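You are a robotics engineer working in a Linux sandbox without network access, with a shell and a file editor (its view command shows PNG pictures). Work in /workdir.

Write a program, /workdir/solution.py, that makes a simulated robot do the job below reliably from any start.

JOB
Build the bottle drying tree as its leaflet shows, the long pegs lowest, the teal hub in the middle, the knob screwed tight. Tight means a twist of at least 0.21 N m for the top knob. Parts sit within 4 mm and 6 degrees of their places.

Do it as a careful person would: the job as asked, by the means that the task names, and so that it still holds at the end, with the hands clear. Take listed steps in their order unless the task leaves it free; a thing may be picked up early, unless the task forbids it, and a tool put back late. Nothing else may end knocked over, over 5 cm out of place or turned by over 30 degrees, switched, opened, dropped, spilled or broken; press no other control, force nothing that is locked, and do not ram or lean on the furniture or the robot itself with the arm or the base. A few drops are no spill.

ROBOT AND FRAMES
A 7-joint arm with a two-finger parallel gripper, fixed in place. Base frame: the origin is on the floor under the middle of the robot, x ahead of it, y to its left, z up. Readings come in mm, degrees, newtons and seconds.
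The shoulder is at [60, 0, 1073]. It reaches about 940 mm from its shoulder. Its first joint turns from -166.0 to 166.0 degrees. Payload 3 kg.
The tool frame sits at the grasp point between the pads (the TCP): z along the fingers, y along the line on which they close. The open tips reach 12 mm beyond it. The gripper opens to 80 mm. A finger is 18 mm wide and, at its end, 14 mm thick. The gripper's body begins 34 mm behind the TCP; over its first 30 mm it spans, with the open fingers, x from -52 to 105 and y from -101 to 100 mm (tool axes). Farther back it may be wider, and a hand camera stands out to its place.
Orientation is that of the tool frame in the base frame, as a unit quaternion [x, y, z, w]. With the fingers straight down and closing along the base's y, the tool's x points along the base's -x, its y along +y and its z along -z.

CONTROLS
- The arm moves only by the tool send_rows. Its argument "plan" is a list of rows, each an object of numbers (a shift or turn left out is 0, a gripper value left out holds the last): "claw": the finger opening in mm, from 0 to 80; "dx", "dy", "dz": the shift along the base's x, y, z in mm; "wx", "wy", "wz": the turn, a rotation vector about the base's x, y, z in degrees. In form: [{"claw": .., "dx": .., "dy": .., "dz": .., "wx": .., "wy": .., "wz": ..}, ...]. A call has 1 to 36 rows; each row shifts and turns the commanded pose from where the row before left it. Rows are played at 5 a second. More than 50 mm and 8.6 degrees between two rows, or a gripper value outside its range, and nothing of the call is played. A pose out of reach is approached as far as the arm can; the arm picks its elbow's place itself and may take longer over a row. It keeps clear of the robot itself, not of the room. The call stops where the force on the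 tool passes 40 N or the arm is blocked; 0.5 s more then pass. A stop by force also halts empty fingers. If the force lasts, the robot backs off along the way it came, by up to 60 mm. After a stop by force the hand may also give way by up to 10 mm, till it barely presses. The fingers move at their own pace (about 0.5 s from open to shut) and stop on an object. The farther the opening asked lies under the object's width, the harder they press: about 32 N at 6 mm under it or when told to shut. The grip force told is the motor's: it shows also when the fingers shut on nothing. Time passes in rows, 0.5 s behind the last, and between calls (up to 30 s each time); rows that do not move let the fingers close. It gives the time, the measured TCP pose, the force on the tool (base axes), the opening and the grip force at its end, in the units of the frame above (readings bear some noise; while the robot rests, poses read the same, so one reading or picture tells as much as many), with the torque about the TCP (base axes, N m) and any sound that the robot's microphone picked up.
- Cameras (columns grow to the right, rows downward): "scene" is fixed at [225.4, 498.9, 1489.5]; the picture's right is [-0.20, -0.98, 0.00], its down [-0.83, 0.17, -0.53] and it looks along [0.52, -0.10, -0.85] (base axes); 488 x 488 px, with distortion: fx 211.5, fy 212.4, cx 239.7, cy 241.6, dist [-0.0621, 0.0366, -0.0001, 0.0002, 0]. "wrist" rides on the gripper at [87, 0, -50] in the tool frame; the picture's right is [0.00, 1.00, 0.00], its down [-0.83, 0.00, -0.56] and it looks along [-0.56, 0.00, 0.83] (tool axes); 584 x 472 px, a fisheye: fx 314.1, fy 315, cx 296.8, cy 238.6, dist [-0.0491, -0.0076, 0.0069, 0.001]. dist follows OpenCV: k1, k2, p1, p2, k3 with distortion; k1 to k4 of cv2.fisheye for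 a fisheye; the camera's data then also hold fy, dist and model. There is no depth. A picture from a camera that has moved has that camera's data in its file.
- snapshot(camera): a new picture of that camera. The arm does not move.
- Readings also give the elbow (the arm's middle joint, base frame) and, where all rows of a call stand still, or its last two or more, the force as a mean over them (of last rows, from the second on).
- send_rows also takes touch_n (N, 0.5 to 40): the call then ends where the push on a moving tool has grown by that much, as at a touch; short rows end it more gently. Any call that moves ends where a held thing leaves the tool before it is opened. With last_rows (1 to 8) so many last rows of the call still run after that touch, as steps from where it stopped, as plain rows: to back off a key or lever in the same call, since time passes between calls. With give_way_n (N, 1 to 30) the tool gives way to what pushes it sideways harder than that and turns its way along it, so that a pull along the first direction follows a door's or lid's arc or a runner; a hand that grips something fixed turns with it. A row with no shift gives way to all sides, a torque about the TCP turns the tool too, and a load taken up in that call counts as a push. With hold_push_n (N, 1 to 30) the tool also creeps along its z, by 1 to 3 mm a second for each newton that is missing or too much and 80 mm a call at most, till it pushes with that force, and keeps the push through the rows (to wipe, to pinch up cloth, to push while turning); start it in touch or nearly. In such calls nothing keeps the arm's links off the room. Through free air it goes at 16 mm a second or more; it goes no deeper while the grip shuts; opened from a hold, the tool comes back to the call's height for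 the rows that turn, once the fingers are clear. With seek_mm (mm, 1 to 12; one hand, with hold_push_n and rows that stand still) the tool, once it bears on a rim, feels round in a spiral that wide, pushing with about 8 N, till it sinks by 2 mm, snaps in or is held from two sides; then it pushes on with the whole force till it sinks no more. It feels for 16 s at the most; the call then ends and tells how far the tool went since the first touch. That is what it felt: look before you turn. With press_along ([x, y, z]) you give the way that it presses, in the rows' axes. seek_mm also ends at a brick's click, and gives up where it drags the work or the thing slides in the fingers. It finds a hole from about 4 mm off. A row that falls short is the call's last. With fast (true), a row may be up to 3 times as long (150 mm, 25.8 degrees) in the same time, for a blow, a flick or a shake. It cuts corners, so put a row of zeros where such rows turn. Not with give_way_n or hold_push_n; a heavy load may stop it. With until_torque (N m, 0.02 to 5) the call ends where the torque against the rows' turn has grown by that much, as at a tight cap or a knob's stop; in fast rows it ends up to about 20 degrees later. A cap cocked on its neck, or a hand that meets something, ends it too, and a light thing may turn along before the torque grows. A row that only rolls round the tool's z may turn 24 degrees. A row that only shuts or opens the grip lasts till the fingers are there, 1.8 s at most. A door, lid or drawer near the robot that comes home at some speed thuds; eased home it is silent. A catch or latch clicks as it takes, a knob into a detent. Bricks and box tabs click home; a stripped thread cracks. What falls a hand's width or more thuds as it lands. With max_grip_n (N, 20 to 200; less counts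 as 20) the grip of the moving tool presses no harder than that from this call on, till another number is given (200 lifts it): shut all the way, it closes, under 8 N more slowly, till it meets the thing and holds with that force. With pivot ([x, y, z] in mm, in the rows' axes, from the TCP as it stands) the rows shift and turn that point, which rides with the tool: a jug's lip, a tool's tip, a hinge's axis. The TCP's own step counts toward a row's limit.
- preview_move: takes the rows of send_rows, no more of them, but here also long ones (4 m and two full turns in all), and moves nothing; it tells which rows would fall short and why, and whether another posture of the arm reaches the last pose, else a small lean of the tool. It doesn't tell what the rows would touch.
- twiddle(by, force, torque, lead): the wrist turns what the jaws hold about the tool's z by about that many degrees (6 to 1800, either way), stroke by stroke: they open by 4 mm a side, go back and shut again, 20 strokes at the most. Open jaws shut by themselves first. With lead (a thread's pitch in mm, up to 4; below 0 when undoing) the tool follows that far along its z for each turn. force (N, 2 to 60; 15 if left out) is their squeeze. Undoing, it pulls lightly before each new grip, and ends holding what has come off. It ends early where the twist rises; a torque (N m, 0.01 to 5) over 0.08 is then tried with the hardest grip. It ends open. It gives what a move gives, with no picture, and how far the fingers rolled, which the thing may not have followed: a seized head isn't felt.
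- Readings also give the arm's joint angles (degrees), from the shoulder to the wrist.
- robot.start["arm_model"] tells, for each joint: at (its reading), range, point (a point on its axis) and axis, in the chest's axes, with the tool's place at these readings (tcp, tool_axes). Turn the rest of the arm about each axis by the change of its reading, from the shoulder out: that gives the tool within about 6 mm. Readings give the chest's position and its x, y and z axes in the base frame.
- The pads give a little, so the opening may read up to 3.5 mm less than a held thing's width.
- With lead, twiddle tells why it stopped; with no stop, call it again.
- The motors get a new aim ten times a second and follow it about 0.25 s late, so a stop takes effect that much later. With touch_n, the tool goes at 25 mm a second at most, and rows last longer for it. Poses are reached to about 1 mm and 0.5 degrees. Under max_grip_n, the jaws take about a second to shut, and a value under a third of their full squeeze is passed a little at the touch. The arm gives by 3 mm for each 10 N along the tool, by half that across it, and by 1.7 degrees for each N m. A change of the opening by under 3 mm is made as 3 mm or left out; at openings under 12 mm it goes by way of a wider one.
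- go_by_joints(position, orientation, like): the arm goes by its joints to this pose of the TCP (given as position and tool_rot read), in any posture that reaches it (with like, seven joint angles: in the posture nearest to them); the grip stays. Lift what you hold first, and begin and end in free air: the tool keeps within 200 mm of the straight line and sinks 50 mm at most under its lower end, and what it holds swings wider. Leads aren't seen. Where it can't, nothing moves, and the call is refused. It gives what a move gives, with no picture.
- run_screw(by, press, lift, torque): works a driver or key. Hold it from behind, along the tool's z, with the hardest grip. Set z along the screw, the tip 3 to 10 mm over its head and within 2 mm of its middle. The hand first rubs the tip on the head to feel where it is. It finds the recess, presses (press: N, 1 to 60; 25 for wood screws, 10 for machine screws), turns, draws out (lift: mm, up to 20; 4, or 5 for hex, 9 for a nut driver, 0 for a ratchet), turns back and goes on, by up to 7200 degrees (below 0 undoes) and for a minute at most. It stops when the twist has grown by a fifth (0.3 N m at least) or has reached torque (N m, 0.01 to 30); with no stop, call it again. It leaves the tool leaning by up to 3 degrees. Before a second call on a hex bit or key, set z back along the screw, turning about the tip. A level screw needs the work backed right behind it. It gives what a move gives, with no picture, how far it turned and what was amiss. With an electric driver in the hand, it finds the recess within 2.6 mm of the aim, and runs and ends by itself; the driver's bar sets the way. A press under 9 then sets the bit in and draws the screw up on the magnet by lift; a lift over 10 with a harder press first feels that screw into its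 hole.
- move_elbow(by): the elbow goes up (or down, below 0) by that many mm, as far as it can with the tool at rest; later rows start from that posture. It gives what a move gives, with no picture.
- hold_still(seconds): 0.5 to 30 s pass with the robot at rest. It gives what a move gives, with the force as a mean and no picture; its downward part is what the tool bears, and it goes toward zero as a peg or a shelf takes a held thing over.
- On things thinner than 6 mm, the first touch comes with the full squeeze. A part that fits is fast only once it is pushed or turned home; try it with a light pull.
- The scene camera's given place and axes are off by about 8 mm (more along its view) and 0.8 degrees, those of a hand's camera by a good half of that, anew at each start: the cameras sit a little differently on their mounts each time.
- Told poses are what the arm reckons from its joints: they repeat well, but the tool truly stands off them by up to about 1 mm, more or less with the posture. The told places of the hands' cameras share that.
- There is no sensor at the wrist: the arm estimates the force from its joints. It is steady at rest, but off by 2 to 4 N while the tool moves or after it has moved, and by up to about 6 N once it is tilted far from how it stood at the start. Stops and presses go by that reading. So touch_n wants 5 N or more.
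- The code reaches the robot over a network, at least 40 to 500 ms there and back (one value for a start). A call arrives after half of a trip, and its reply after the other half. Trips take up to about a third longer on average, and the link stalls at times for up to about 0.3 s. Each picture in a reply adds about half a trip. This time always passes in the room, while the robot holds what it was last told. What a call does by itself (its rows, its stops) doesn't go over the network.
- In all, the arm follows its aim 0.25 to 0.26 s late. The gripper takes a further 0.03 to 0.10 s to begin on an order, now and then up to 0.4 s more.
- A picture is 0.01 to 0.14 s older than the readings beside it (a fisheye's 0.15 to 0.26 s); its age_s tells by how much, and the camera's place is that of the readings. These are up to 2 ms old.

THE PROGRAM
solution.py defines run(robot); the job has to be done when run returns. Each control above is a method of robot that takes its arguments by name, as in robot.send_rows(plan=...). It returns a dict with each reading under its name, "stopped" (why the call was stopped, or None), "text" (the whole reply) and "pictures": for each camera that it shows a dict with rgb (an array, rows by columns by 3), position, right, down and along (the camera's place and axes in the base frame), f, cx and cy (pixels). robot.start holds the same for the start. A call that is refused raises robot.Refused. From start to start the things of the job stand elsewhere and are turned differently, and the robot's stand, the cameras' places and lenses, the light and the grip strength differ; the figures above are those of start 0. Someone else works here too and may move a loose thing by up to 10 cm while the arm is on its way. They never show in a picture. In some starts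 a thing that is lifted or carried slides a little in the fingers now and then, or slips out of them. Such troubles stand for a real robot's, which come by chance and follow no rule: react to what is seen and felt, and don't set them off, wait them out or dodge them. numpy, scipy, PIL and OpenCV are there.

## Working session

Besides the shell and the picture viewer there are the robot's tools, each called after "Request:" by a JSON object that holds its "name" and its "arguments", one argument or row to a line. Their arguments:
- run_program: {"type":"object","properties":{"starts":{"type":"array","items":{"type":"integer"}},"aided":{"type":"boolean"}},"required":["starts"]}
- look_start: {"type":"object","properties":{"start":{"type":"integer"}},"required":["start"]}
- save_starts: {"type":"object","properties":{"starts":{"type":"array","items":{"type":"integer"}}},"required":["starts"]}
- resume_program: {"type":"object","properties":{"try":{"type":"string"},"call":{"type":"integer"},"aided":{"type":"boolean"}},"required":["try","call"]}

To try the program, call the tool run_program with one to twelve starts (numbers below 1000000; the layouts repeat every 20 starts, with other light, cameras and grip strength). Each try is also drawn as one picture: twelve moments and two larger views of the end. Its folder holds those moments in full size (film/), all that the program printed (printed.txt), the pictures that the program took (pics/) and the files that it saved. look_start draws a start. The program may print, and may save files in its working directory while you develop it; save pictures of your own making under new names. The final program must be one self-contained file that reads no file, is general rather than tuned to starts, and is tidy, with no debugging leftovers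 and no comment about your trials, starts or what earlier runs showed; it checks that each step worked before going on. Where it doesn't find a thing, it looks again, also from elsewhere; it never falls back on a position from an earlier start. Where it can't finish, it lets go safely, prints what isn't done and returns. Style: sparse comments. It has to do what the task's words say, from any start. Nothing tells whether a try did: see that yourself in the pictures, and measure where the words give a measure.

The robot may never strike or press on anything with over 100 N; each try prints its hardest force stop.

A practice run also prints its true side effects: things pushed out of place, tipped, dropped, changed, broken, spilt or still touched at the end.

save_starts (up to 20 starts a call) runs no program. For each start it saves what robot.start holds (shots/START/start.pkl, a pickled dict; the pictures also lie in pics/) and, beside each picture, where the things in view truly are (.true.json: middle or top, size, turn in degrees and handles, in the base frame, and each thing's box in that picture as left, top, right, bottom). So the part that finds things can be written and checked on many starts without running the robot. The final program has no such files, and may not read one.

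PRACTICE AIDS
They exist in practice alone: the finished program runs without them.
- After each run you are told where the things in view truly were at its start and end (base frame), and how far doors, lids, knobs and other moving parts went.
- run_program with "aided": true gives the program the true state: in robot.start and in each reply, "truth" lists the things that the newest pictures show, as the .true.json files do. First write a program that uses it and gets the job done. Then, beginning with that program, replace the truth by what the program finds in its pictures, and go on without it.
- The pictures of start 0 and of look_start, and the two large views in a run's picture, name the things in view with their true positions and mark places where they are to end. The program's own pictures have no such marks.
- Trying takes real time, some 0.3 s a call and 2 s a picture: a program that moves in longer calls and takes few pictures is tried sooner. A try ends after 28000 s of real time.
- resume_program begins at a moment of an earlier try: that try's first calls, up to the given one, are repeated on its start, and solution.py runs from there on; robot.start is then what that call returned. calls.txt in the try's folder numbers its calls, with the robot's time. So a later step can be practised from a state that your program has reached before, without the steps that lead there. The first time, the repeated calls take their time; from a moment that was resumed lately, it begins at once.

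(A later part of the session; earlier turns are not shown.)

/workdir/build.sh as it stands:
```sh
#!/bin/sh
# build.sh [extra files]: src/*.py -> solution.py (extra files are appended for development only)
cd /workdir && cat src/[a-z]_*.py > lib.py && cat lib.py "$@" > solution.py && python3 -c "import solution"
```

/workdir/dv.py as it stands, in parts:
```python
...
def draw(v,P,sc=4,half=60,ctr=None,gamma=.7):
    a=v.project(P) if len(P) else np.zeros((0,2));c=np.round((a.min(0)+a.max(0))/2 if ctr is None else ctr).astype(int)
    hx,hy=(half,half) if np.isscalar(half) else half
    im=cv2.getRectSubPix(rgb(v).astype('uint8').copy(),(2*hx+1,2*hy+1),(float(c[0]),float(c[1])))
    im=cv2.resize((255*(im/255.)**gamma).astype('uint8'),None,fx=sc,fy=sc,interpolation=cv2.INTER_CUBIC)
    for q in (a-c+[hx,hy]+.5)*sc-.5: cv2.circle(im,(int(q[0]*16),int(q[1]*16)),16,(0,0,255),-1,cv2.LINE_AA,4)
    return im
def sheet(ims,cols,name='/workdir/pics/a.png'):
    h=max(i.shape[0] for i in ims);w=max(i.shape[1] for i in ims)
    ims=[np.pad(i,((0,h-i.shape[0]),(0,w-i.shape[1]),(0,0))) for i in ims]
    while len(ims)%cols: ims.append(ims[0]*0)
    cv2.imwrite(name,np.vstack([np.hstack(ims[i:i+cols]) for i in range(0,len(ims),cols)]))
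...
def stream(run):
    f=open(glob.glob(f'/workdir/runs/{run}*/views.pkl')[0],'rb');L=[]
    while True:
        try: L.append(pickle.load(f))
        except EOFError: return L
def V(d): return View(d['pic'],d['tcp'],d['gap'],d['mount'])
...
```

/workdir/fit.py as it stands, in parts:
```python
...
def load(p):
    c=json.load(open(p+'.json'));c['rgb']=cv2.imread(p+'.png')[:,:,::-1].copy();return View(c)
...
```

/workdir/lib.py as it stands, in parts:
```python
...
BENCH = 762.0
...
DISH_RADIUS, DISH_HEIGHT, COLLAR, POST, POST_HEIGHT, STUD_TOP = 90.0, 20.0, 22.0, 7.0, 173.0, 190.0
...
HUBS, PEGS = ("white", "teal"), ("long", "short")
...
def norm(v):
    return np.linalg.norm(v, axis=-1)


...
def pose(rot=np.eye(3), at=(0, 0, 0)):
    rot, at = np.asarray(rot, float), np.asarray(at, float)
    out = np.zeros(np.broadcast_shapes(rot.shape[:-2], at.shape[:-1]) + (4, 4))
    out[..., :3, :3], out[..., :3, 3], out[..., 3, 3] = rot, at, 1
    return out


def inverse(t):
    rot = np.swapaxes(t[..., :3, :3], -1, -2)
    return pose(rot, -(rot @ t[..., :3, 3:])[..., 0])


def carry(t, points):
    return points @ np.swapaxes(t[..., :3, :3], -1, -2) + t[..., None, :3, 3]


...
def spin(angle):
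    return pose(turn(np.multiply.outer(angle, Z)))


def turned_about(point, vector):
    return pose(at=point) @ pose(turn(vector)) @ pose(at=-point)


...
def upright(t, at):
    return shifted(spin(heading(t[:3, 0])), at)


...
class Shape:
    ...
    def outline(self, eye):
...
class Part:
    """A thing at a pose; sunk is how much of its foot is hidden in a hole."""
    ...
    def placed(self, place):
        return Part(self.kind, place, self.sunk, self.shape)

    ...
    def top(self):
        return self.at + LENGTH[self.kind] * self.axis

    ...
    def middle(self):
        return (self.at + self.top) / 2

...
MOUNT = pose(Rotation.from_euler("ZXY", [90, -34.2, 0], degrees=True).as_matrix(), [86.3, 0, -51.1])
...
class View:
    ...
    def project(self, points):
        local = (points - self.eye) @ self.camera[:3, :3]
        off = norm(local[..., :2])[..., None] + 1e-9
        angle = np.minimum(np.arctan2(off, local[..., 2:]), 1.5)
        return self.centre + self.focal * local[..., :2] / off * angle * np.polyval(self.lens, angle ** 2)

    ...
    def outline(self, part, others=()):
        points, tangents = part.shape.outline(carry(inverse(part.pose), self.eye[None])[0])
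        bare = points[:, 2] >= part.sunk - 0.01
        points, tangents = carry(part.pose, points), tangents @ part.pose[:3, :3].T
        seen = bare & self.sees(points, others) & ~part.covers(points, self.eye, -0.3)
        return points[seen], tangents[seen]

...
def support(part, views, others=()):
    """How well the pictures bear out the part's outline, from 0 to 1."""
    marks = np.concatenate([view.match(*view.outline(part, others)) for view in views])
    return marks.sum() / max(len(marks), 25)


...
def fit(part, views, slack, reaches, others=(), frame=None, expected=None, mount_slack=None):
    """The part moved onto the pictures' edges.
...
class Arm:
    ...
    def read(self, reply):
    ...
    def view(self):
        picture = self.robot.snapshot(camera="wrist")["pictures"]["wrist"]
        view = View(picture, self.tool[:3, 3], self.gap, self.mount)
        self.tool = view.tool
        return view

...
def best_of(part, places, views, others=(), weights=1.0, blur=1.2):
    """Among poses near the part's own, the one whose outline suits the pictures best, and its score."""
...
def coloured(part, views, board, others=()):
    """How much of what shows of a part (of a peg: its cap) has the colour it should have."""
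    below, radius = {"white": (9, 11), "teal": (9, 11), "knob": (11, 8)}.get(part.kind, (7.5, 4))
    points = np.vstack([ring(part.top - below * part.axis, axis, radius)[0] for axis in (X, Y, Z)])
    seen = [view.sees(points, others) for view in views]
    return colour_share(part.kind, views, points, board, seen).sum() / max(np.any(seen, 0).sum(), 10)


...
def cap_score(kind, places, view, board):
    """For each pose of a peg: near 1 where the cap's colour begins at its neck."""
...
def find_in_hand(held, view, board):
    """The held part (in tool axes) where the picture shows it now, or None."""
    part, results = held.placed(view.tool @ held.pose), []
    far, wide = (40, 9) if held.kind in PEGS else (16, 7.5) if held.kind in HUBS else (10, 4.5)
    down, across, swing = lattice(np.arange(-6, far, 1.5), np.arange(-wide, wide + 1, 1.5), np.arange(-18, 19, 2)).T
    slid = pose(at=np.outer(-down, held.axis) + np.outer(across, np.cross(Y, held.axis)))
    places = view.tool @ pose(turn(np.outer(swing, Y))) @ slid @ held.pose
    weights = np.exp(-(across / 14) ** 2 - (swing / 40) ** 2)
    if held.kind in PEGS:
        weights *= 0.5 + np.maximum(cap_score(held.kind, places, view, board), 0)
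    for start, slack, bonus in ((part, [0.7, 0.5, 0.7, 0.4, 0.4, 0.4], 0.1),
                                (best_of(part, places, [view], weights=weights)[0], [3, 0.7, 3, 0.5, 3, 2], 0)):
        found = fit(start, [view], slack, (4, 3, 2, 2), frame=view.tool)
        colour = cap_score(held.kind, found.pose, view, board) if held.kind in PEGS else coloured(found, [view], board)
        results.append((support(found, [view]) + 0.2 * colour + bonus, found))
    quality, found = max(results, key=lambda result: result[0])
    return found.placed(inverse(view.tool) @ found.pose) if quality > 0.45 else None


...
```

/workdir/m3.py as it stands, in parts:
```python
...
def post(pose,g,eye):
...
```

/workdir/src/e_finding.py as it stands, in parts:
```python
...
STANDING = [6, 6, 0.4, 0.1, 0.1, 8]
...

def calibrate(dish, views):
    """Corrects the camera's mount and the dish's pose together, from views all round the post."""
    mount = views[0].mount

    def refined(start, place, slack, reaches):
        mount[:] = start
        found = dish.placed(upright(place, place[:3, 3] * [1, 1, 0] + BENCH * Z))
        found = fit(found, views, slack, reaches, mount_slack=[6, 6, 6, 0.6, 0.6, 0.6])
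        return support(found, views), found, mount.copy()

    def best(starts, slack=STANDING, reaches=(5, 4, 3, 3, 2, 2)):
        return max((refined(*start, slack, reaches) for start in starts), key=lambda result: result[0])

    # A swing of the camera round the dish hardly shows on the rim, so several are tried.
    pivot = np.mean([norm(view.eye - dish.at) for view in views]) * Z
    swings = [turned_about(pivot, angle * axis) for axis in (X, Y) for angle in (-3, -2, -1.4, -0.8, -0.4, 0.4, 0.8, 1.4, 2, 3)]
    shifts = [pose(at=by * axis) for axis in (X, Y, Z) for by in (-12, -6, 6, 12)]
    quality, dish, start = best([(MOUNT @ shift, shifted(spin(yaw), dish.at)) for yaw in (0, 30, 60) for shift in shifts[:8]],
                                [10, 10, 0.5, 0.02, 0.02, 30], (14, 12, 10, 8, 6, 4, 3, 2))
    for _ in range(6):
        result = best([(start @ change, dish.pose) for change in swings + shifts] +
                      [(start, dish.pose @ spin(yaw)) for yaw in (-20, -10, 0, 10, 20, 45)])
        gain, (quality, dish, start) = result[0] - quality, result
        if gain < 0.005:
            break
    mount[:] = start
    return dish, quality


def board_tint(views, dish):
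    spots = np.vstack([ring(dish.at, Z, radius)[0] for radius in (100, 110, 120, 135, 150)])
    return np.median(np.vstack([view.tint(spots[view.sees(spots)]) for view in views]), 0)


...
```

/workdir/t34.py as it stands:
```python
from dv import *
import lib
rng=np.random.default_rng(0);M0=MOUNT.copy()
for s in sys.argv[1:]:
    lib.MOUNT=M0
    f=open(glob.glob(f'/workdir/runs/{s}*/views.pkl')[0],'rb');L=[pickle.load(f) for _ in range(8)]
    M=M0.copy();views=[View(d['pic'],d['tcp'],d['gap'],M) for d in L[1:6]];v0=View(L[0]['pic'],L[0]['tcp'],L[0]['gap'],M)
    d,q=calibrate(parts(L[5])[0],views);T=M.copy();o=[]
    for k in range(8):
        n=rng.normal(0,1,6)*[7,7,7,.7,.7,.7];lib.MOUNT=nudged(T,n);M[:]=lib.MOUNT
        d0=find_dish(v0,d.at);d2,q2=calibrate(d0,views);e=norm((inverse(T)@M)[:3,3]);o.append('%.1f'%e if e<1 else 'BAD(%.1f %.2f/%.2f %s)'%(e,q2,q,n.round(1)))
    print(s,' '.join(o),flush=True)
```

```bash
cd /workdir; python3 - <<'E'
p='src/e_finding.py';s=open(p).read()
a=s.index('def calibrate(');b=s.index('def board_tint')
s=s[:a]+'''def calibrate(dish, views):
    """Corrects the camera's mount and the dish's pose together, from views all round the post."""
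    mount, tools = views[0].mount, np.array([view.tool for view in views])

    def refined(start, place, change, yaw, slack=STANDING, reaches=(5, 4, 3, 3, 2, 2)):
        mount[:] = start @ change
        at = carry(tools @ mount @ inverse(tools @ start), place[None, :3, 3] + POST_HEIGHT / 2 * Z).mean((0, 1))
        found = dish.placed(upright(place @ spin(yaw), at * [1, 1, 0] + BENCH * Z))
        found = fit(found, views, slack, reaches, mount_slack=[6, 6, 6, 0.6, 0.6, 0.6])
        return support(found, views), found, mount.copy()

    def best(results):
        return max(results, key=lambda result: result[0])

    # The fit can catch on a neighbouring edge, so it is begun again from changed mounts while that helps.
    pivot = np.mean([norm(view.eye - dish.at) for view in views]) * Z
    swings = [turned_about(pivot, angle * axis) for axis in (X, Y) for angle in (-3, -2, -1.4, -0.8, -0.4, 0.4, 0.8, 1.4, 2, 3)]
    shifts = [pose(at=by * axis) for axis in (X, Y, Z, (X + Y) / 1.4, (X - Y) / 1.4) for by in (-12, -6, 6, 12)]
    quality, dish, start = best(refined(MOUNT, dish.pose, pose(), yaw, [10, 10, 0.5, 0.02, 0.02, 30], (14, 12, 10, 8, 6, 4, 3, 2))
                                for yaw in range(0, 90, 15))
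    for _ in range(6):
        result = best([refined(start, dish.pose, change, 0) for change in swings + shifts] +
                      [refined(start, dish.pose, pose(), yaw) for yaw in (-20, -10, 0, 10, 20, 45)])
        gain, (quality, dish, start) = result[0] - quality, result
        if gain < 0.005:
            break
    mount[:] = start
    return dish, quality


'''+s[b:]
open(p,'w').write(s)
E
./build.sh; (time python3 t34.py 019_start72 019_start75 019_start83 018_start61) > a.txt 2>&1 & (python3 t34.py 019_start78 019_start80 018_start65 018_start69 > b.txt 2>&1); wait; cat a.txt b.txt
```

```text
019_start72 0.0 0.0 0.0 0.0 0.1 0.0 0.1 0.1
019_start75 0.1 0.1 0.1 0.1 0.1 0.0 0.1 0.1
019_start83 0.1 0.1 0.2 0.1 0.0 0.2 0.2 0.1
018_start61 0.0 0.0 0.0 0.1 0.1 0.0 0.1 0.0

real	3m27.508s
user	3m26.155s
sys	0m0.207s
019_start78 0.0 0.7 0.1 0.2 0.2 0.1 0.1 0.0
019_start80 0.1 0.0 0.0 0.1 0.0 0.0 0.0 0.1
018_start65 0.3 0.4 0.0 0.4 0.1 0.2 0.0 0.0
018_start69 0.0 0.1 0.0 0.1 0.2 0.0 0.0 0.4
```

```bash
cd /workdir; cat t30.py; ls runs | tail -30; python3 - <<'E'
from dv import *
L=stream('019_start80');print(L[19]['truth'][:3])
E
```

```text
from dv import *
# true change of the held peg between views, from truth centre + tilt
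for run in [f'018_start{s}' for s in range(60,72)]+[f'019_start{s}' for s in range(72,83)]:
    L=stream(run);prev=None;out=[]
    for i,d in enumerate(L):
        if not d['held'] or d['held'][0] not in PEGS: prev=None;continue
        tool=V(d).tool if 0 else pose(Rotation.from_matrix(np.column_stack([d['pic'][k] for k in ("right","down","along")])).as_matrix()@MOUNT[:3,:3].T,d['tcp'])
        if prev is None: first=d['held'][1]
        p=Part(d['held'][0],tool@first)
        T=min([t for t in d['truth'] if 'peg' in t['name'] and 'hub' not in t['name']],key=lambda t:norm(np.array(t['centre'])-p.middle),default=None)
        prev=1
        if T is None: continue
        e=tool[:3,:3].T@(np.array(T['centre'])-p.middle);ax=first[:3,2];g=tool[:3,:3].T@-Z
        dt=T['tilt']-p.tilt
        if norm(e)>3.2 or abs(dt)>2.5: out.append('v%d al%.0f ac%.0f y%.0f dt%.0f (g al%.1f ac%.1f)'%(i,e@ax,e@np.cross(Y,ax),e[1],dt,g@ax,g@np.cross(Y,ax)))
    print(run,'; '.join(out)[:900])
016_start53
016_start54
016_start55
016_start56
016_start57
017_start43
018_start60
018_start61
018_start62
018_start63
018_start64
018_start65
018_start66
018_start67
018_start68
018_start69
018_start70
018_start71
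019_start72
019_start73
019_start74
019_start75
019_start76
019_start77
019_start78
019_start79
019_start80
019_start81
019_start82
019_start83
[{'name': 'long peg', 'centre': [621.0, 562.0, 878.0], 'size': [13.0, 13.0, 125.0], 'yaw': -7.0, 'tilt': 35, 'foot_top_z': [821.0, 934.0]}, {'name': 'long peg', 'centre': [325.0, 643.0, 824.0], 'size': [13.0, 13.0, 125.0], 'yaw': -45.0, 'tilt': 0, 'foot_top_z': [762.0, 887.0]}, {'name': 'long peg', 'centre': [325.0, 707.0, 824.0], 'size': [13.0, 13.0, 125.0], 'yaw': -45.0, 'tilt': 0, 'foot_top_z': [762.0, 887.0]}]
```

```bash
cd /workdir; cp lib.py lib_old.py; python3 - <<'E'
p='src/e_finding.py';s=open(p).read()
a=s.index('    for start, slack, bonus in ((part, [0.7')
s=s[:a]+'''    # Most often a part has stayed put; if it has moved, it has seldom swung as well.
    guesses = ((part, [0.7, 0.5, 0.7, 0.4, 0.4, 0.4], 0),
               (best_of(part, places[swing == 0], [view], weights=weights[swing == 0])[0], [3, 0.7, 3, 0.4, 0.4, 0.4], 0.1),
               (best_of(part, places, [view], weights=weights)[0], [3, 0.7, 3, 0.5, 3, 2], 0.25 if held.kind in PEGS else 0.15))
    for start, slack, doubt in guesses:
        found = fit(start, [view], slack, (4, 3, 2, 2), frame=view.tool)
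        colour = cap_score(held.kind, found.pose, view, board) if held.kind in PEGS else coloured(found, [view], board)
        results.append((support(found, [view]) + 0.2 * colour - doubt, found))
    quality, found = max(results, key=lambda result: result[0])
    return found.placed(inverse(view.tool) @ found.pose) if quality > 0.3 else None
'''
open(p,'w').write(s)
E
./build.sh; cat > t36.py <<'E'
from dv import *
import lib_old
def it(run):
    f=open(glob.glob(f'/workdir/runs/{run}*/views.pkl')[0],'rb');i=0
    while True:
        try: yield i,pickle.load(f)
        except EOFError: return
        i+=1
for run in sys.argv[1:]:
    out=[];n=0
    for i,d in it(run):
        if not d['held']: continue
        v=V(d);h=Part(*d['held']);a=h.placed(v.tool@h.pose);n+=1
        T=min([t for t in d['truth'] if t['name']!='drip dish'],key=lambda t:norm(np.array(t['centre'])-a.middle),default=None)
        if T is None or norm(np.array(T['centre'])-a.middle)>45: continue
        r=[]
        for F,P in ((lib_old.find_in_hand,lib_old.Part),(find_in_hand,Part)):
            f=F(P(*d['held']),v,d['board']) or h;r.append(Part(h.kind,v.tool@f.pose))
        e=[(norm(np.array(T['centre'])-p.middle),T.get('tilt',0)-p.tilt) for p in r]
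        if norm(r[0].at-r[1].at)>1.2 or e[1][0]>3.5: out.append('v%d %s old %.1f/%.0f new %.1f/%.0f foot%.1f moved %.1f'%(i,h.kind,*e[0],*e[1],norm(r[0].at-r[1].at),norm(r[1].at-a.at)))
    print(run,n,'; '.join(out),flush=True)
E
python3 t36.py 018_start{60..71} > a.txt 2>&1 & python3 t36.py 019_start{72..83} > b.txt 2>&1; wait; cat a.txt b.txt
```

```text
018_start60 37 
018_start61 39 
018_start62 43 v26 long old 2.5/-1 new 1.0/-0 foot3.6 moved 9.0
018_start63 35 
018_start64 36 
018_start65 35 
018_start66 41 
018_start67 39 
018_start68 33 
018_start69 38 v26 long old 6.3/-5 new 2.0/-0 foot10.1 moved 0.8; v27 long old 5.4/4 new 5.4/4 foot0.0 moved 0.9; v28 long old 4.6/4 new 4.6/4 foot0.0 moved 1.2; v29 long old 1.4/0 new 4.6/4 foot9.7 moved 0.6
018_start70 43 
018_start71 35 
019_start72 34 v15 knob old 2.5/-1 new 0.4/-0 foot2.7 moved 0.4
019_start73 64 v47 long old 1.6/-1 new 3.0/1 foot3.2 moved 3.9
019_start74 62 v54 long old 1.6/2 new 1.8/-1 foot6.6 moved 2.0; v139 long old 4.8/-4 new 0.8/-0 foot10.2 moved 8.5; v140 long old 5.0/4 new 5.0/4 foot0.0 moved 0.6; v141 long old 4.8/5 new 4.8/5 foot0.0 moved 0.6; v142 long old 5.2/5 new 5.2/5 foot0.0 moved 0.3; v143 long old 5.2/5 new 5.2/5 foot0.0 moved 0.4; v144 long old 4.9/5 new 4.9/5 foot0.0 moved 0.2; v145 long old 5.4/5 new 5.4/5 foot0.0 moved 0.2; v146 long old 5.0/5 new 5.0/5 foot0.0 moved 0.2; v147 long old 5.4/5 new 5.4/5 foot0.0 moved 0.4; v148 long old 1.1/-2 new 5.2/5 foot13.9 moved 0.2; v166 long old 1.1/-0 new 1.8/3 foot5.9 moved 1.0
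019_start75 25 
019_start76 63 v92 short old 2.2/1 new 2.4/-2 foot3.6 moved 4.6; v109 short old 2.8/1 new 3.1/3 foot4.1 moved 0.2; v110 short old 2.3/-1 new 2.1/1 foot4.1 moved 4.9
019_start77 28 
019_start78 11 
019_start79 31 
019_start80 22 v19 long old 4.3/3 new 1.6/-0 foot6.5 moved 0.3; v20 long old 4.2/3 new 4.2/3 foot0.0 moved 0.7; v21 long old 0.8/0 new 3.1/3 foot6.0 moved 1.6
019_start81 54 v28 long old 2.9/4 new 1.6/0 foot6.1 moved 0.8; v29 long old 1.2/0 new 3.2/3 foot6.0 moved 0.8; v30 long old 4.0/1 new 4.5/-0 foot1.7 moved 3.4; v31 long old 4.0/1 new 4.0/1 foot0.0 moved 1.0; v33 long old 4.4/1 new 4.4/1 foot0.0 moved 0.3; v35 long old 3.9/4 new 4.1/1 foot6.4 moved 0.3; v36 long old 2.1/2 new 3.9/5 foot5.1 moved 0.4; v160 short old 1.7/-0 new 3.5/-0 foot2.0 moved 2.3
019_start82 17 
019_start83 46 v11 white old 4.3/-1 new 4.3/-1 foot0.0 moved 1.5; v12 white old 4.4/1 new 4.4/1 foot0.0 moved 0.2; v13 white old 4.7/1 new 4.7/1 foot0.0 moved 0.1; v14 white old 4.1/1 new 4.1/1 foot0.0 moved 0.0; v15 white old 4.5/1 new 4.5/1 foot0.0 moved 0.0; v16 white old 4.1/2 new 4.1/2 foot0.0 moved 0.0; v17 white old 4.1/1 new 4.1/1 foot0.0 moved 0.1; v18 white old 4.2/1 new 4.2/1 foot0.0 moved 0.0; v19 white old 4.7/1 new 4.7/1 foot0.0 moved 0.0; v20 white old 4.6/1 new 4.6/1 foot0.0 moved 0.0; v21 white old 4.3/1 new 4.3/1 foot0.0 moved 0.5; v24 knob old 4.1/-0 new 4.1/-0 foot0.0 moved 1.2; v25 knob old 4.4/-0 new 4.4/-0 foot0.0 moved 0.4; v27 long old 3.9/-2 new 3.4/-1 foot1.5 moved 1.4; v38 long old 4.2/-2 new 4.6/2 foot1.9 moved 5.1; v39 long old 4.3/-3 new 4.3/-3 foot0.0 moved 0.0; v50 long old 4.6/1 new 4.8/1 foot0.2 moved 6.2; v51 long old 4.4/1 new 4.4/1 foot0.0 moved 0.4; v52 long old 5.4/1 new 5.4/1 foot0.0 moved 0.5; v53 long old 4.3/1 new 4.3/1 foot0.0 moved 0.3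; v54 long old 5.1/1 new 5.1/1 foot0.0 moved 0.5; v55 long old 4.3/1 new 4.3/1 foot0.0 moved 0.3; v56 long old 5.1/1 new 5.1/1 foot0.0 moved 0.4; v57 long old 4.6/1 new 4.6/1 foot0.0 moved 0.2; v58 long old 5.3/-0 new 5.3/-0 foot0.0 moved 0.6; v59 long old 4.3/-0 new 4.3/-0 foot0.0 moved 0.8; v60 long old 5.1/1 new 5.1/1 foot0.0 moved 0.9; v61 long old 4.6/1 new 4.6/1 foot0.0 moved 0.2; v62 long old 4.7/1 new 4.7/1 foot0.0 moved 0.2; v63 long old 4.7/1 new 4.7/1 foot0.0 moved 0.2; v64 long old 4.5/0 new 4.5/0 foot0.0 moved 0.8; v65 long old 4.4/1 new 4.4/1 foot0.0 moved 0.4; v66 long old 4.8/1 new 4.8/1 foot0.0 moved 0.3; v67 long old 4.0/1 new 4.0/1 foot0.0 moved 0.2; v68 long old 4.6/1 new 4.6/1 foot0.0 moved 0.2; v69 long old 4.5/1 new 4.5/1 foot0.0 moved 0.2; v70 long old 4.8/-0 new 4.8/-0 foot0.0 moved 0.4; v72 long old 3.9/-1 new 3.9/-1 foot0.0 moved 1.6; v73 long old 4.0/0 new 4.0/0 foot0.0 moved 0.3; v78 long old 3.8/1 new 3.8/1 foot0.0 moved 0.1; v82 long old 7.4/-1 new 6.5/-0 foot2.5 moved 1.8; v83 long old 6.3/1 new 6.3/1 foot0.0 moved 1.2; v84 long old 6.2/1 new 6.2/1 foot0.0 moved 1.3; v85 long old 5.2/1 new 5.2/1 foot0.0 moved 1.8; v88 long old 5.7/-0 new 5.7/-0 foot0.0 moved 1.5
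```

```bash
cd /workdir; cat > t37.py <<'E'
from dv import *
import lib
sup=lib.support
def spy(part,views,others=()):
    r=sup(part,views,others);LOG.append((r,part));return r
lib.support=spy
ims=[]
for run,ii in (('018_start69',(26,27,29)),('019_start74',(54,139,140,144,148,166)),('019_start80',(19,20,21)),('019_start81',(28,29,36)),('019_start76',(92,109))):
    L=stream(run)
    for i in ii:
        d=L[i];v=V(d);h=Part(*d['held']);LOG=[];find_in_hand(h,v,d['board']);a=h.placed(v.tool@h.pose)
        T=min([t for t in d['truth'] if t['name']!='drip dish'],key=lambda t:norm(np.array(t['centre'])-a.middle))
        print(run,i,' | '.join('s%.2f c%.2f e%.1f/%.0f'%(s,cap_score(p.kind,p.pose,v,d['board']),norm(np.array(T['centre'])-p.middle),T['tilt']-p.tilt) for s,p in LOG))
        if (run[-2:],i) in (('69',26),('74',139),('74',144),('80',19),('81',28),('76',92)):
            c=v.project(a.middle[None])[0]*0.5+v.project(a.top[None])[0]*0.5
            ims+=[draw(v,np.zeros((0,3)),3,(40,110),c),draw(v,v.outline(LOG[2][1])[0],3,(40,110),c)]
sheet(ims,6)
E
python3 t37.py
```

```text
018_start69 26 s0.51 c1.00 e2.0/-0 | s0.51 c1.00 e2.3/-0 | s0.61 c1.00 e6.3/-5
018_start69 27 s0.64 c1.00 e5.4/4 | s0.65 c1.00 e3.7/4 | s0.74 c1.00 e1.4/0
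018_start69 29 s0.57 c1.00 e4.6/4 | s0.65 c1.00 e3.0/4 | s0.72 c1.00 e1.4/0
019_start74 54 s0.37 c1.00 e2.0/-1 | s0.77 c1.00 e1.8/-1 | s0.75 c1.00 e1.6/2
019_start74 139 s0.37 c0.11 e8.8/-0 | s0.62 c1.00 e0.8/-0 | s0.65 c1.00 e4.8/-4
019_start74 140 s0.61 c1.00 e5.0/4 | s0.56 c1.00 e1.6/4 | s0.69 c1.00 e2.2/-3
019_start74 144 s0.60 c1.00 e4.9/5 | s0.60 c1.00 e4.9/5 | s0.69 c1.00 e1.7/-2
019_start74 148 s0.59 c1.00 e5.2/5 | s0.60 c1.00 e5.4/5 | s0.69 c1.00 e1.1/-2
019_start74 166 s0.63 c1.00 e1.8/3 | s0.65 c1.00 e0.6/3 | s0.74 c1.00 e1.1/-0
019_start80 19 s0.42 c0.94 e1.6/-0 | s0.42 c0.94 e1.5/-0 | s0.52 c1.00 e4.3/3
019_start80 20 s0.53 c1.00 e4.2/3 | s0.52 c0.86 e4.8/3 | s0.54 c0.94 e4.7/4
019_start80 21 s0.63 c1.00 e3.1/3 | s0.60 c1.00 e3.4/3 | s0.74 c1.00 e0.8/0
019_start81 28 s0.50 c0.60 e1.6/0 | s0.52 c0.91 e2.1/0 | s0.67 c0.90 e2.9/4
019_start81 29 s0.54 c0.67 e3.2/3 | s0.55 c0.67 e3.3/3 | s0.72 c0.85 e1.2/0
019_start81 36 s0.38 c1.00 e3.9/5 | s0.39 c1.00 e4.1/5 | s0.59 c0.87 e2.1/2
019_start76 92 s0.42 c0.67 e5.9/-2 | s0.55 c0.67 e2.4/-2 | s0.63 c1.00 e2.2/1
019_start76 109 s0.58 c0.67 e3.1/3 | s0.58 c0.67 e3.0/3 | s0.65 c0.87 e2.8/1
```

View /workdir/pics/a.png

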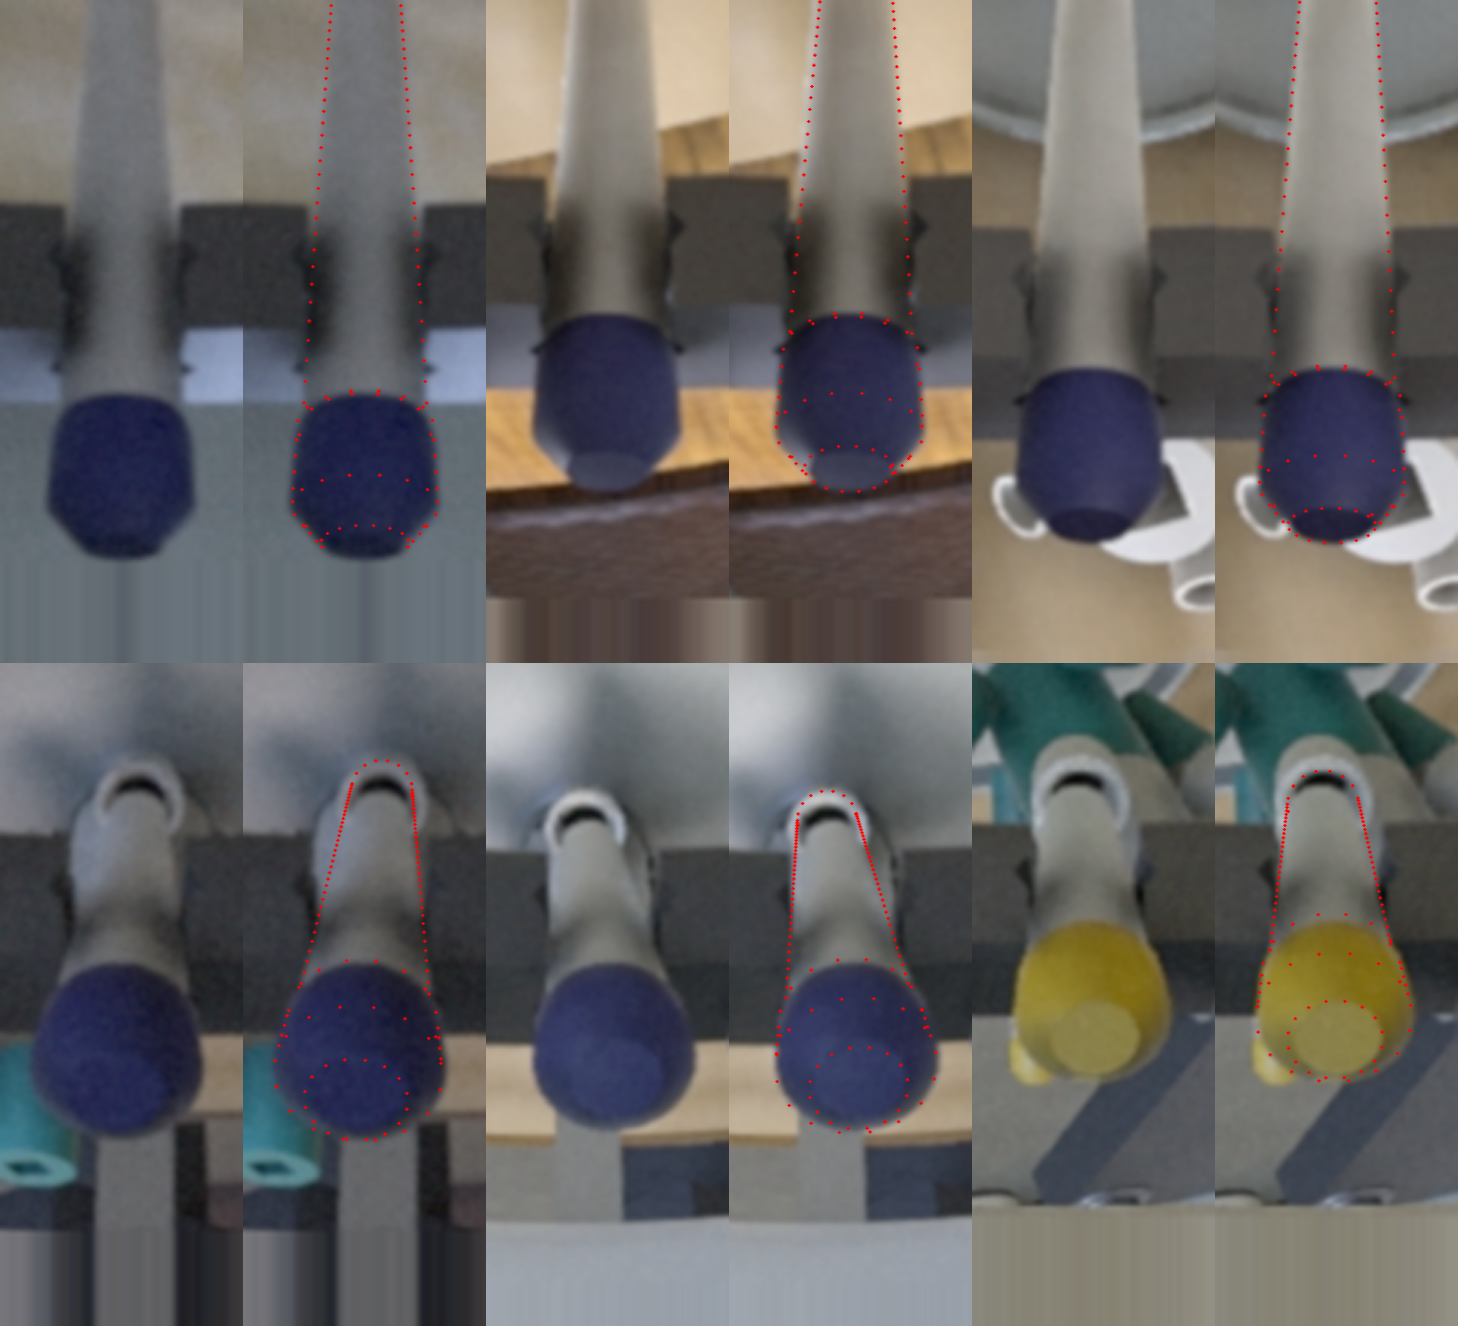

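```bash
cd /workdir; grep -v odd runs/019_start82/notes.txt | head -30 | cut -c1-190; echo; grep -v odd runs/019_start81/notes.txt | head -24 | cut -c1-190; echo; grep -n -i "slipped" runs/018_*/notes.txt runs/015*/notes.txt | cut -c1-160; grep -v odd runs/019_start76/notes.txt | grep -n -B6 -A3 "did not stay" | cut -c1-170
```

```text
  24   25 v5 calibrated [420.4 506.2 762.2] -44.85 0.79
  24   25 v5 search
  46   41 v9 searched {}
  47   41 v9 take white [208.1 527.  761.4] tilt 0 pitch -57
  56   52 v10   refit white 1 [-0.3 -0.2  0.6] 0.1  s0.87 c1.00 true d[0.2 0.2 0. ] yaw -0
  68   60 v11   hand white [ 0.  -0.3  0.2] [ 0.  -0.5  0.2] 0.88 35.80 true d[ 1.   0.3 -0.2] yaw -0
  68   60 v11 put Seat [ 0.  0. 22.]
  73   63 v11    ! stopped in row 6: the held thing left the tool; the commanded pose is now the measured one h=61.1  [ 0.3 -2.4 -3. ] [229.8 455.5 883.5] 0.00  q3 12
  73   65 v11 TROUBLE Trouble('the white hub slipped out of the fingers')
  80   65 v11    ! None  ['heard: thud'] [-2.2  0.  -2.4] [400.  488.5 964.2] 79.90  q3 0
  82   71 v12   refit white 1 [-0.2  0.3 -0.1] 0.0 -0.2 s0.13 c1.00 
  86   75 v13   refit white 2 [-0.5  0.2  0.8] 0.1 0.3 s0.09 c1.00 
  92   80 v14   refit white 3 [-0.   0.3  0.5] 0.0 0.0 s0.06 c1.00 
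  92   80 v14 search
 140  119 v23 fallen white [303.4 494.2 759. ] None
 167  142 v26 fallen white [189.4 687.7 750. ] None
 197  163 v29 fallen white [259.9 749.2 768. ] None
 221  182 v32 fallen white [399.9 605.7 918. ] None
 278  228 v41 fallen white [-104.6  612.7  783. ] None
 305  248 v44 fallen white [411.9 544.2 930. ] None
 329  268 v47 fallen white [363.9 608.7 942. ] None
 356  290 v50 fallen white [501.9 419.7 990. ] None
 418  343 v59 fallen white [393.9 545.7 954. ] None
 446  368 v62 fallen white [426.9 590.7 897. ] None
 469  387 v65 fallen white [465.9 644.7 786. ] None
 495  407 v68 fallen white [471.9 545.7 966. ] None
 495  407 v68 searched {'white': 1}
 496  407 v68 take white [309.8 644.5 762.1] tilt 0 pitch 0
 504  417 v69   refit white 1 [ 0.9 -0.6 -0.3] 0.0  s0.86 c0.96 true d[0.3 0.1 0.2] yaw -0
 515  426 v70   hand white [ 0.2 -0.2 -0.1] [ 0.2 -0.2 -0.1] 0.85 36.00 true d[ 0.1 -0.6  0.2] yaw -0

  24   22 v5 calibrated [420.5 576.1 762.5] 44.72 0.75
  24   22 v5 search
  43   35 v9 searched {}
  44   35 v9 take white [208. 597. 762.] tilt 0 pitch -57
  53   45 v10   refit white 1 [0.9 1.3 0.4] 0.0  s0.90 c1.00 true d[ 0.1 -0.3 -0.4] yaw 0
  60   50 v10    ! stopped in row 6: the held thing left the tool; the commanded pose is now the measured one   [-0.2 -2.1 -1.3] [209.4 598.7 845.3] 0.00  q3 23
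  60   52 v10 TROUBLE Trouble('the white hub slipped out of the fingers')
  67   60 v11   refit white 1 [ 0.4  0.2 -0.4] 0.1 -2.4 s0.14 c1.00 
  71   63 v12   refit white 2 [ 0.6  0.6 -1.6] 0.1 -2.0 s0.09 c1.00 
  76   67 v13   refit white 3 [ 0.3  0.6 -0.3] 0.1 -0.4 s0.04 c1.00 
  76   67 v13 search
  98   86 v18   refit white 1 [-0.1  0.2 -0. ] 0.0  s0.91 c0.99 true d[ 0.2  0.8 -0.1] yaw -3
  98   86 v18 searched {}
  99   86 v18 take white [206.8 597.2 762.1] tilt 0 pitch -57
 106   93 v19   refit white 1 [0.5 0.5 0. ] 0.0  s0.91 c1.00 true d[-0.3  0.3 -0.1] yaw -3
 117  100 v20   hand white [ 0.2 -0.   0.4] [ 0.1 -0.1  0.3] 0.91 35.60 true d[ 0.5  0.2 -0.7] yaw -3
 117  100 v20 put Seat [ 0.  0. 22.]
 125  104 v21   hand white [0. 0. 0.] [ 0.   0.  -0.1] 0.90 35.60 true d[ 0.2 -0.5 -0.5] yaw 0
 125  104 v21   drift [-0.7  0.1  0. ]
 166  120 v21   in at 49.2
 171  123 v22   refit white 1 [-0.1  0.4 -0.5] 0.2 -0.2 s0.86 c1.00 true d[ 0.5 -0.6  0. ] yaw 0
 172  123 v22 take knob [544.6 514.3 762.1] tilt 0 pitch 0
 181  134 v23   refit knob 1 [-0.7  0.6  0.1] 0.0  s0.76 c1.00 true d[ 0.1  0.1 -0.1] yaw 30
 190  140 v24   hand knob [-0.3  0.  -0.1] [-0.2  0.  -0.1] 0.70 30.70 true d[ 0.9  0.4 -0.1] yaw 30

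runs/018_start68/notes.txt:129: 912  528 v63 TROUBLE Trouble('the short peg slipped out of the fingers')
runs/015_start44/notes.txt:47: 524  272 v40 TROUBLE the short peg slipped out of the fingers
140- 994  588 v88 put Seat [ 17.6  18.4 137.3]
141-1004  594 v89   hand short [ 0.4 -0.2 -0.3] [ 0.5 -0.1 -0.2] 0.61 11.90 true d[ 0.3 -1.6  0.1] yaw 20
142-1004  594 v89   drift [ 0.4 -0.3 -0. ]
143-1023  597 v89    ! TOUCH h=-0.1  [1.5 3.3 0.5] [530.5 548.2 946.4] 11.90  q3 7
144-1023  601 v89   in at -0.1
145-1030  604 v90   refit short 1 [1.5 1.3 4.9] 1.3  s0.71 c0.97 true d[-0.8 -2.7 -5.4] yaw 19
146:1030  604 v90 TROUBLE Trouble('the short peg did not stay home in its socket')
147-1034  604 v90 take short [507.9 525.4 905.5] tilt 39 pitch -42
148-1040  610 v91   refit short 1 [-1.1 -1.2 -3. ] 0.8  s0.91 c0.87 true d[ 0.3 -1.4 -2.4] yaw 19
149-1054  616 v92   hand short [ 1.6 -0.6  7.6] [-2.5 -0.3  4.2] 0.63 11.90 true d[-1.2 -1.7  0.7] yaw 19
```

```bash
cd /workdir; head -40 runs/019_start82/calls.txt | cut -c1-200; ls runs/019_start82 runs/019_start82/film
```

```text
1 1.4 s move_elbow
2 4.9 s send_rows
3 5.3 s snapshot
4 8.4 s send_rows
5 8.8 s snapshot
6 12.6 s send_rows
7 12.9 s snapshot
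8 16.7 s send_rows
9 17.1 s snapshot
10 20.9 s send_rows
11 21.3 s snapshot
12 25.0 s send_rows
13 25.4 s snapshot
14 29.5 s send_rows
15 29.9 s snapshot
16 31.3 s move_elbow
17 34.0 s send_rows
18 34.5 s snapshot
19 37.6 s send_rows
20 38.0 s snapshot
21 41.0 s send_rows
22 41.4 s snapshot
23 52.1 s send_rows
24 52.5 s snapshot
25 56.2 s send_rows
26 58.0 s send_rows
27 60.4 s send_rows
28 60.8 s snapshot
29 62.7 s move_elbow
30 64.7 s send_rows
31 71.3 s send_rows
32 71.6 s snapshot
33 75.1 s send_rows
34 75.5 s snapshot
35 80.5 s send_rows
36 80.9 s snapshot
37 85.8 s send_rows
38 86.1 s snapshot
39 89.2 s send_rows
40 89.6 s snapshot
runs/019_start82:
calls.txt
film
film.png
notes.txt
pics
printed.txt
solution.py
views.pkl

runs/019_start82/film:
00_0s.png
01_65s.png
02_129s.png
03_219s.png
04_377s.png
05_593s.png
06_974s.png
07_1213s.png
08_1500s.png
09_1853s.png
10_2283s.png
11_2711s.png
```

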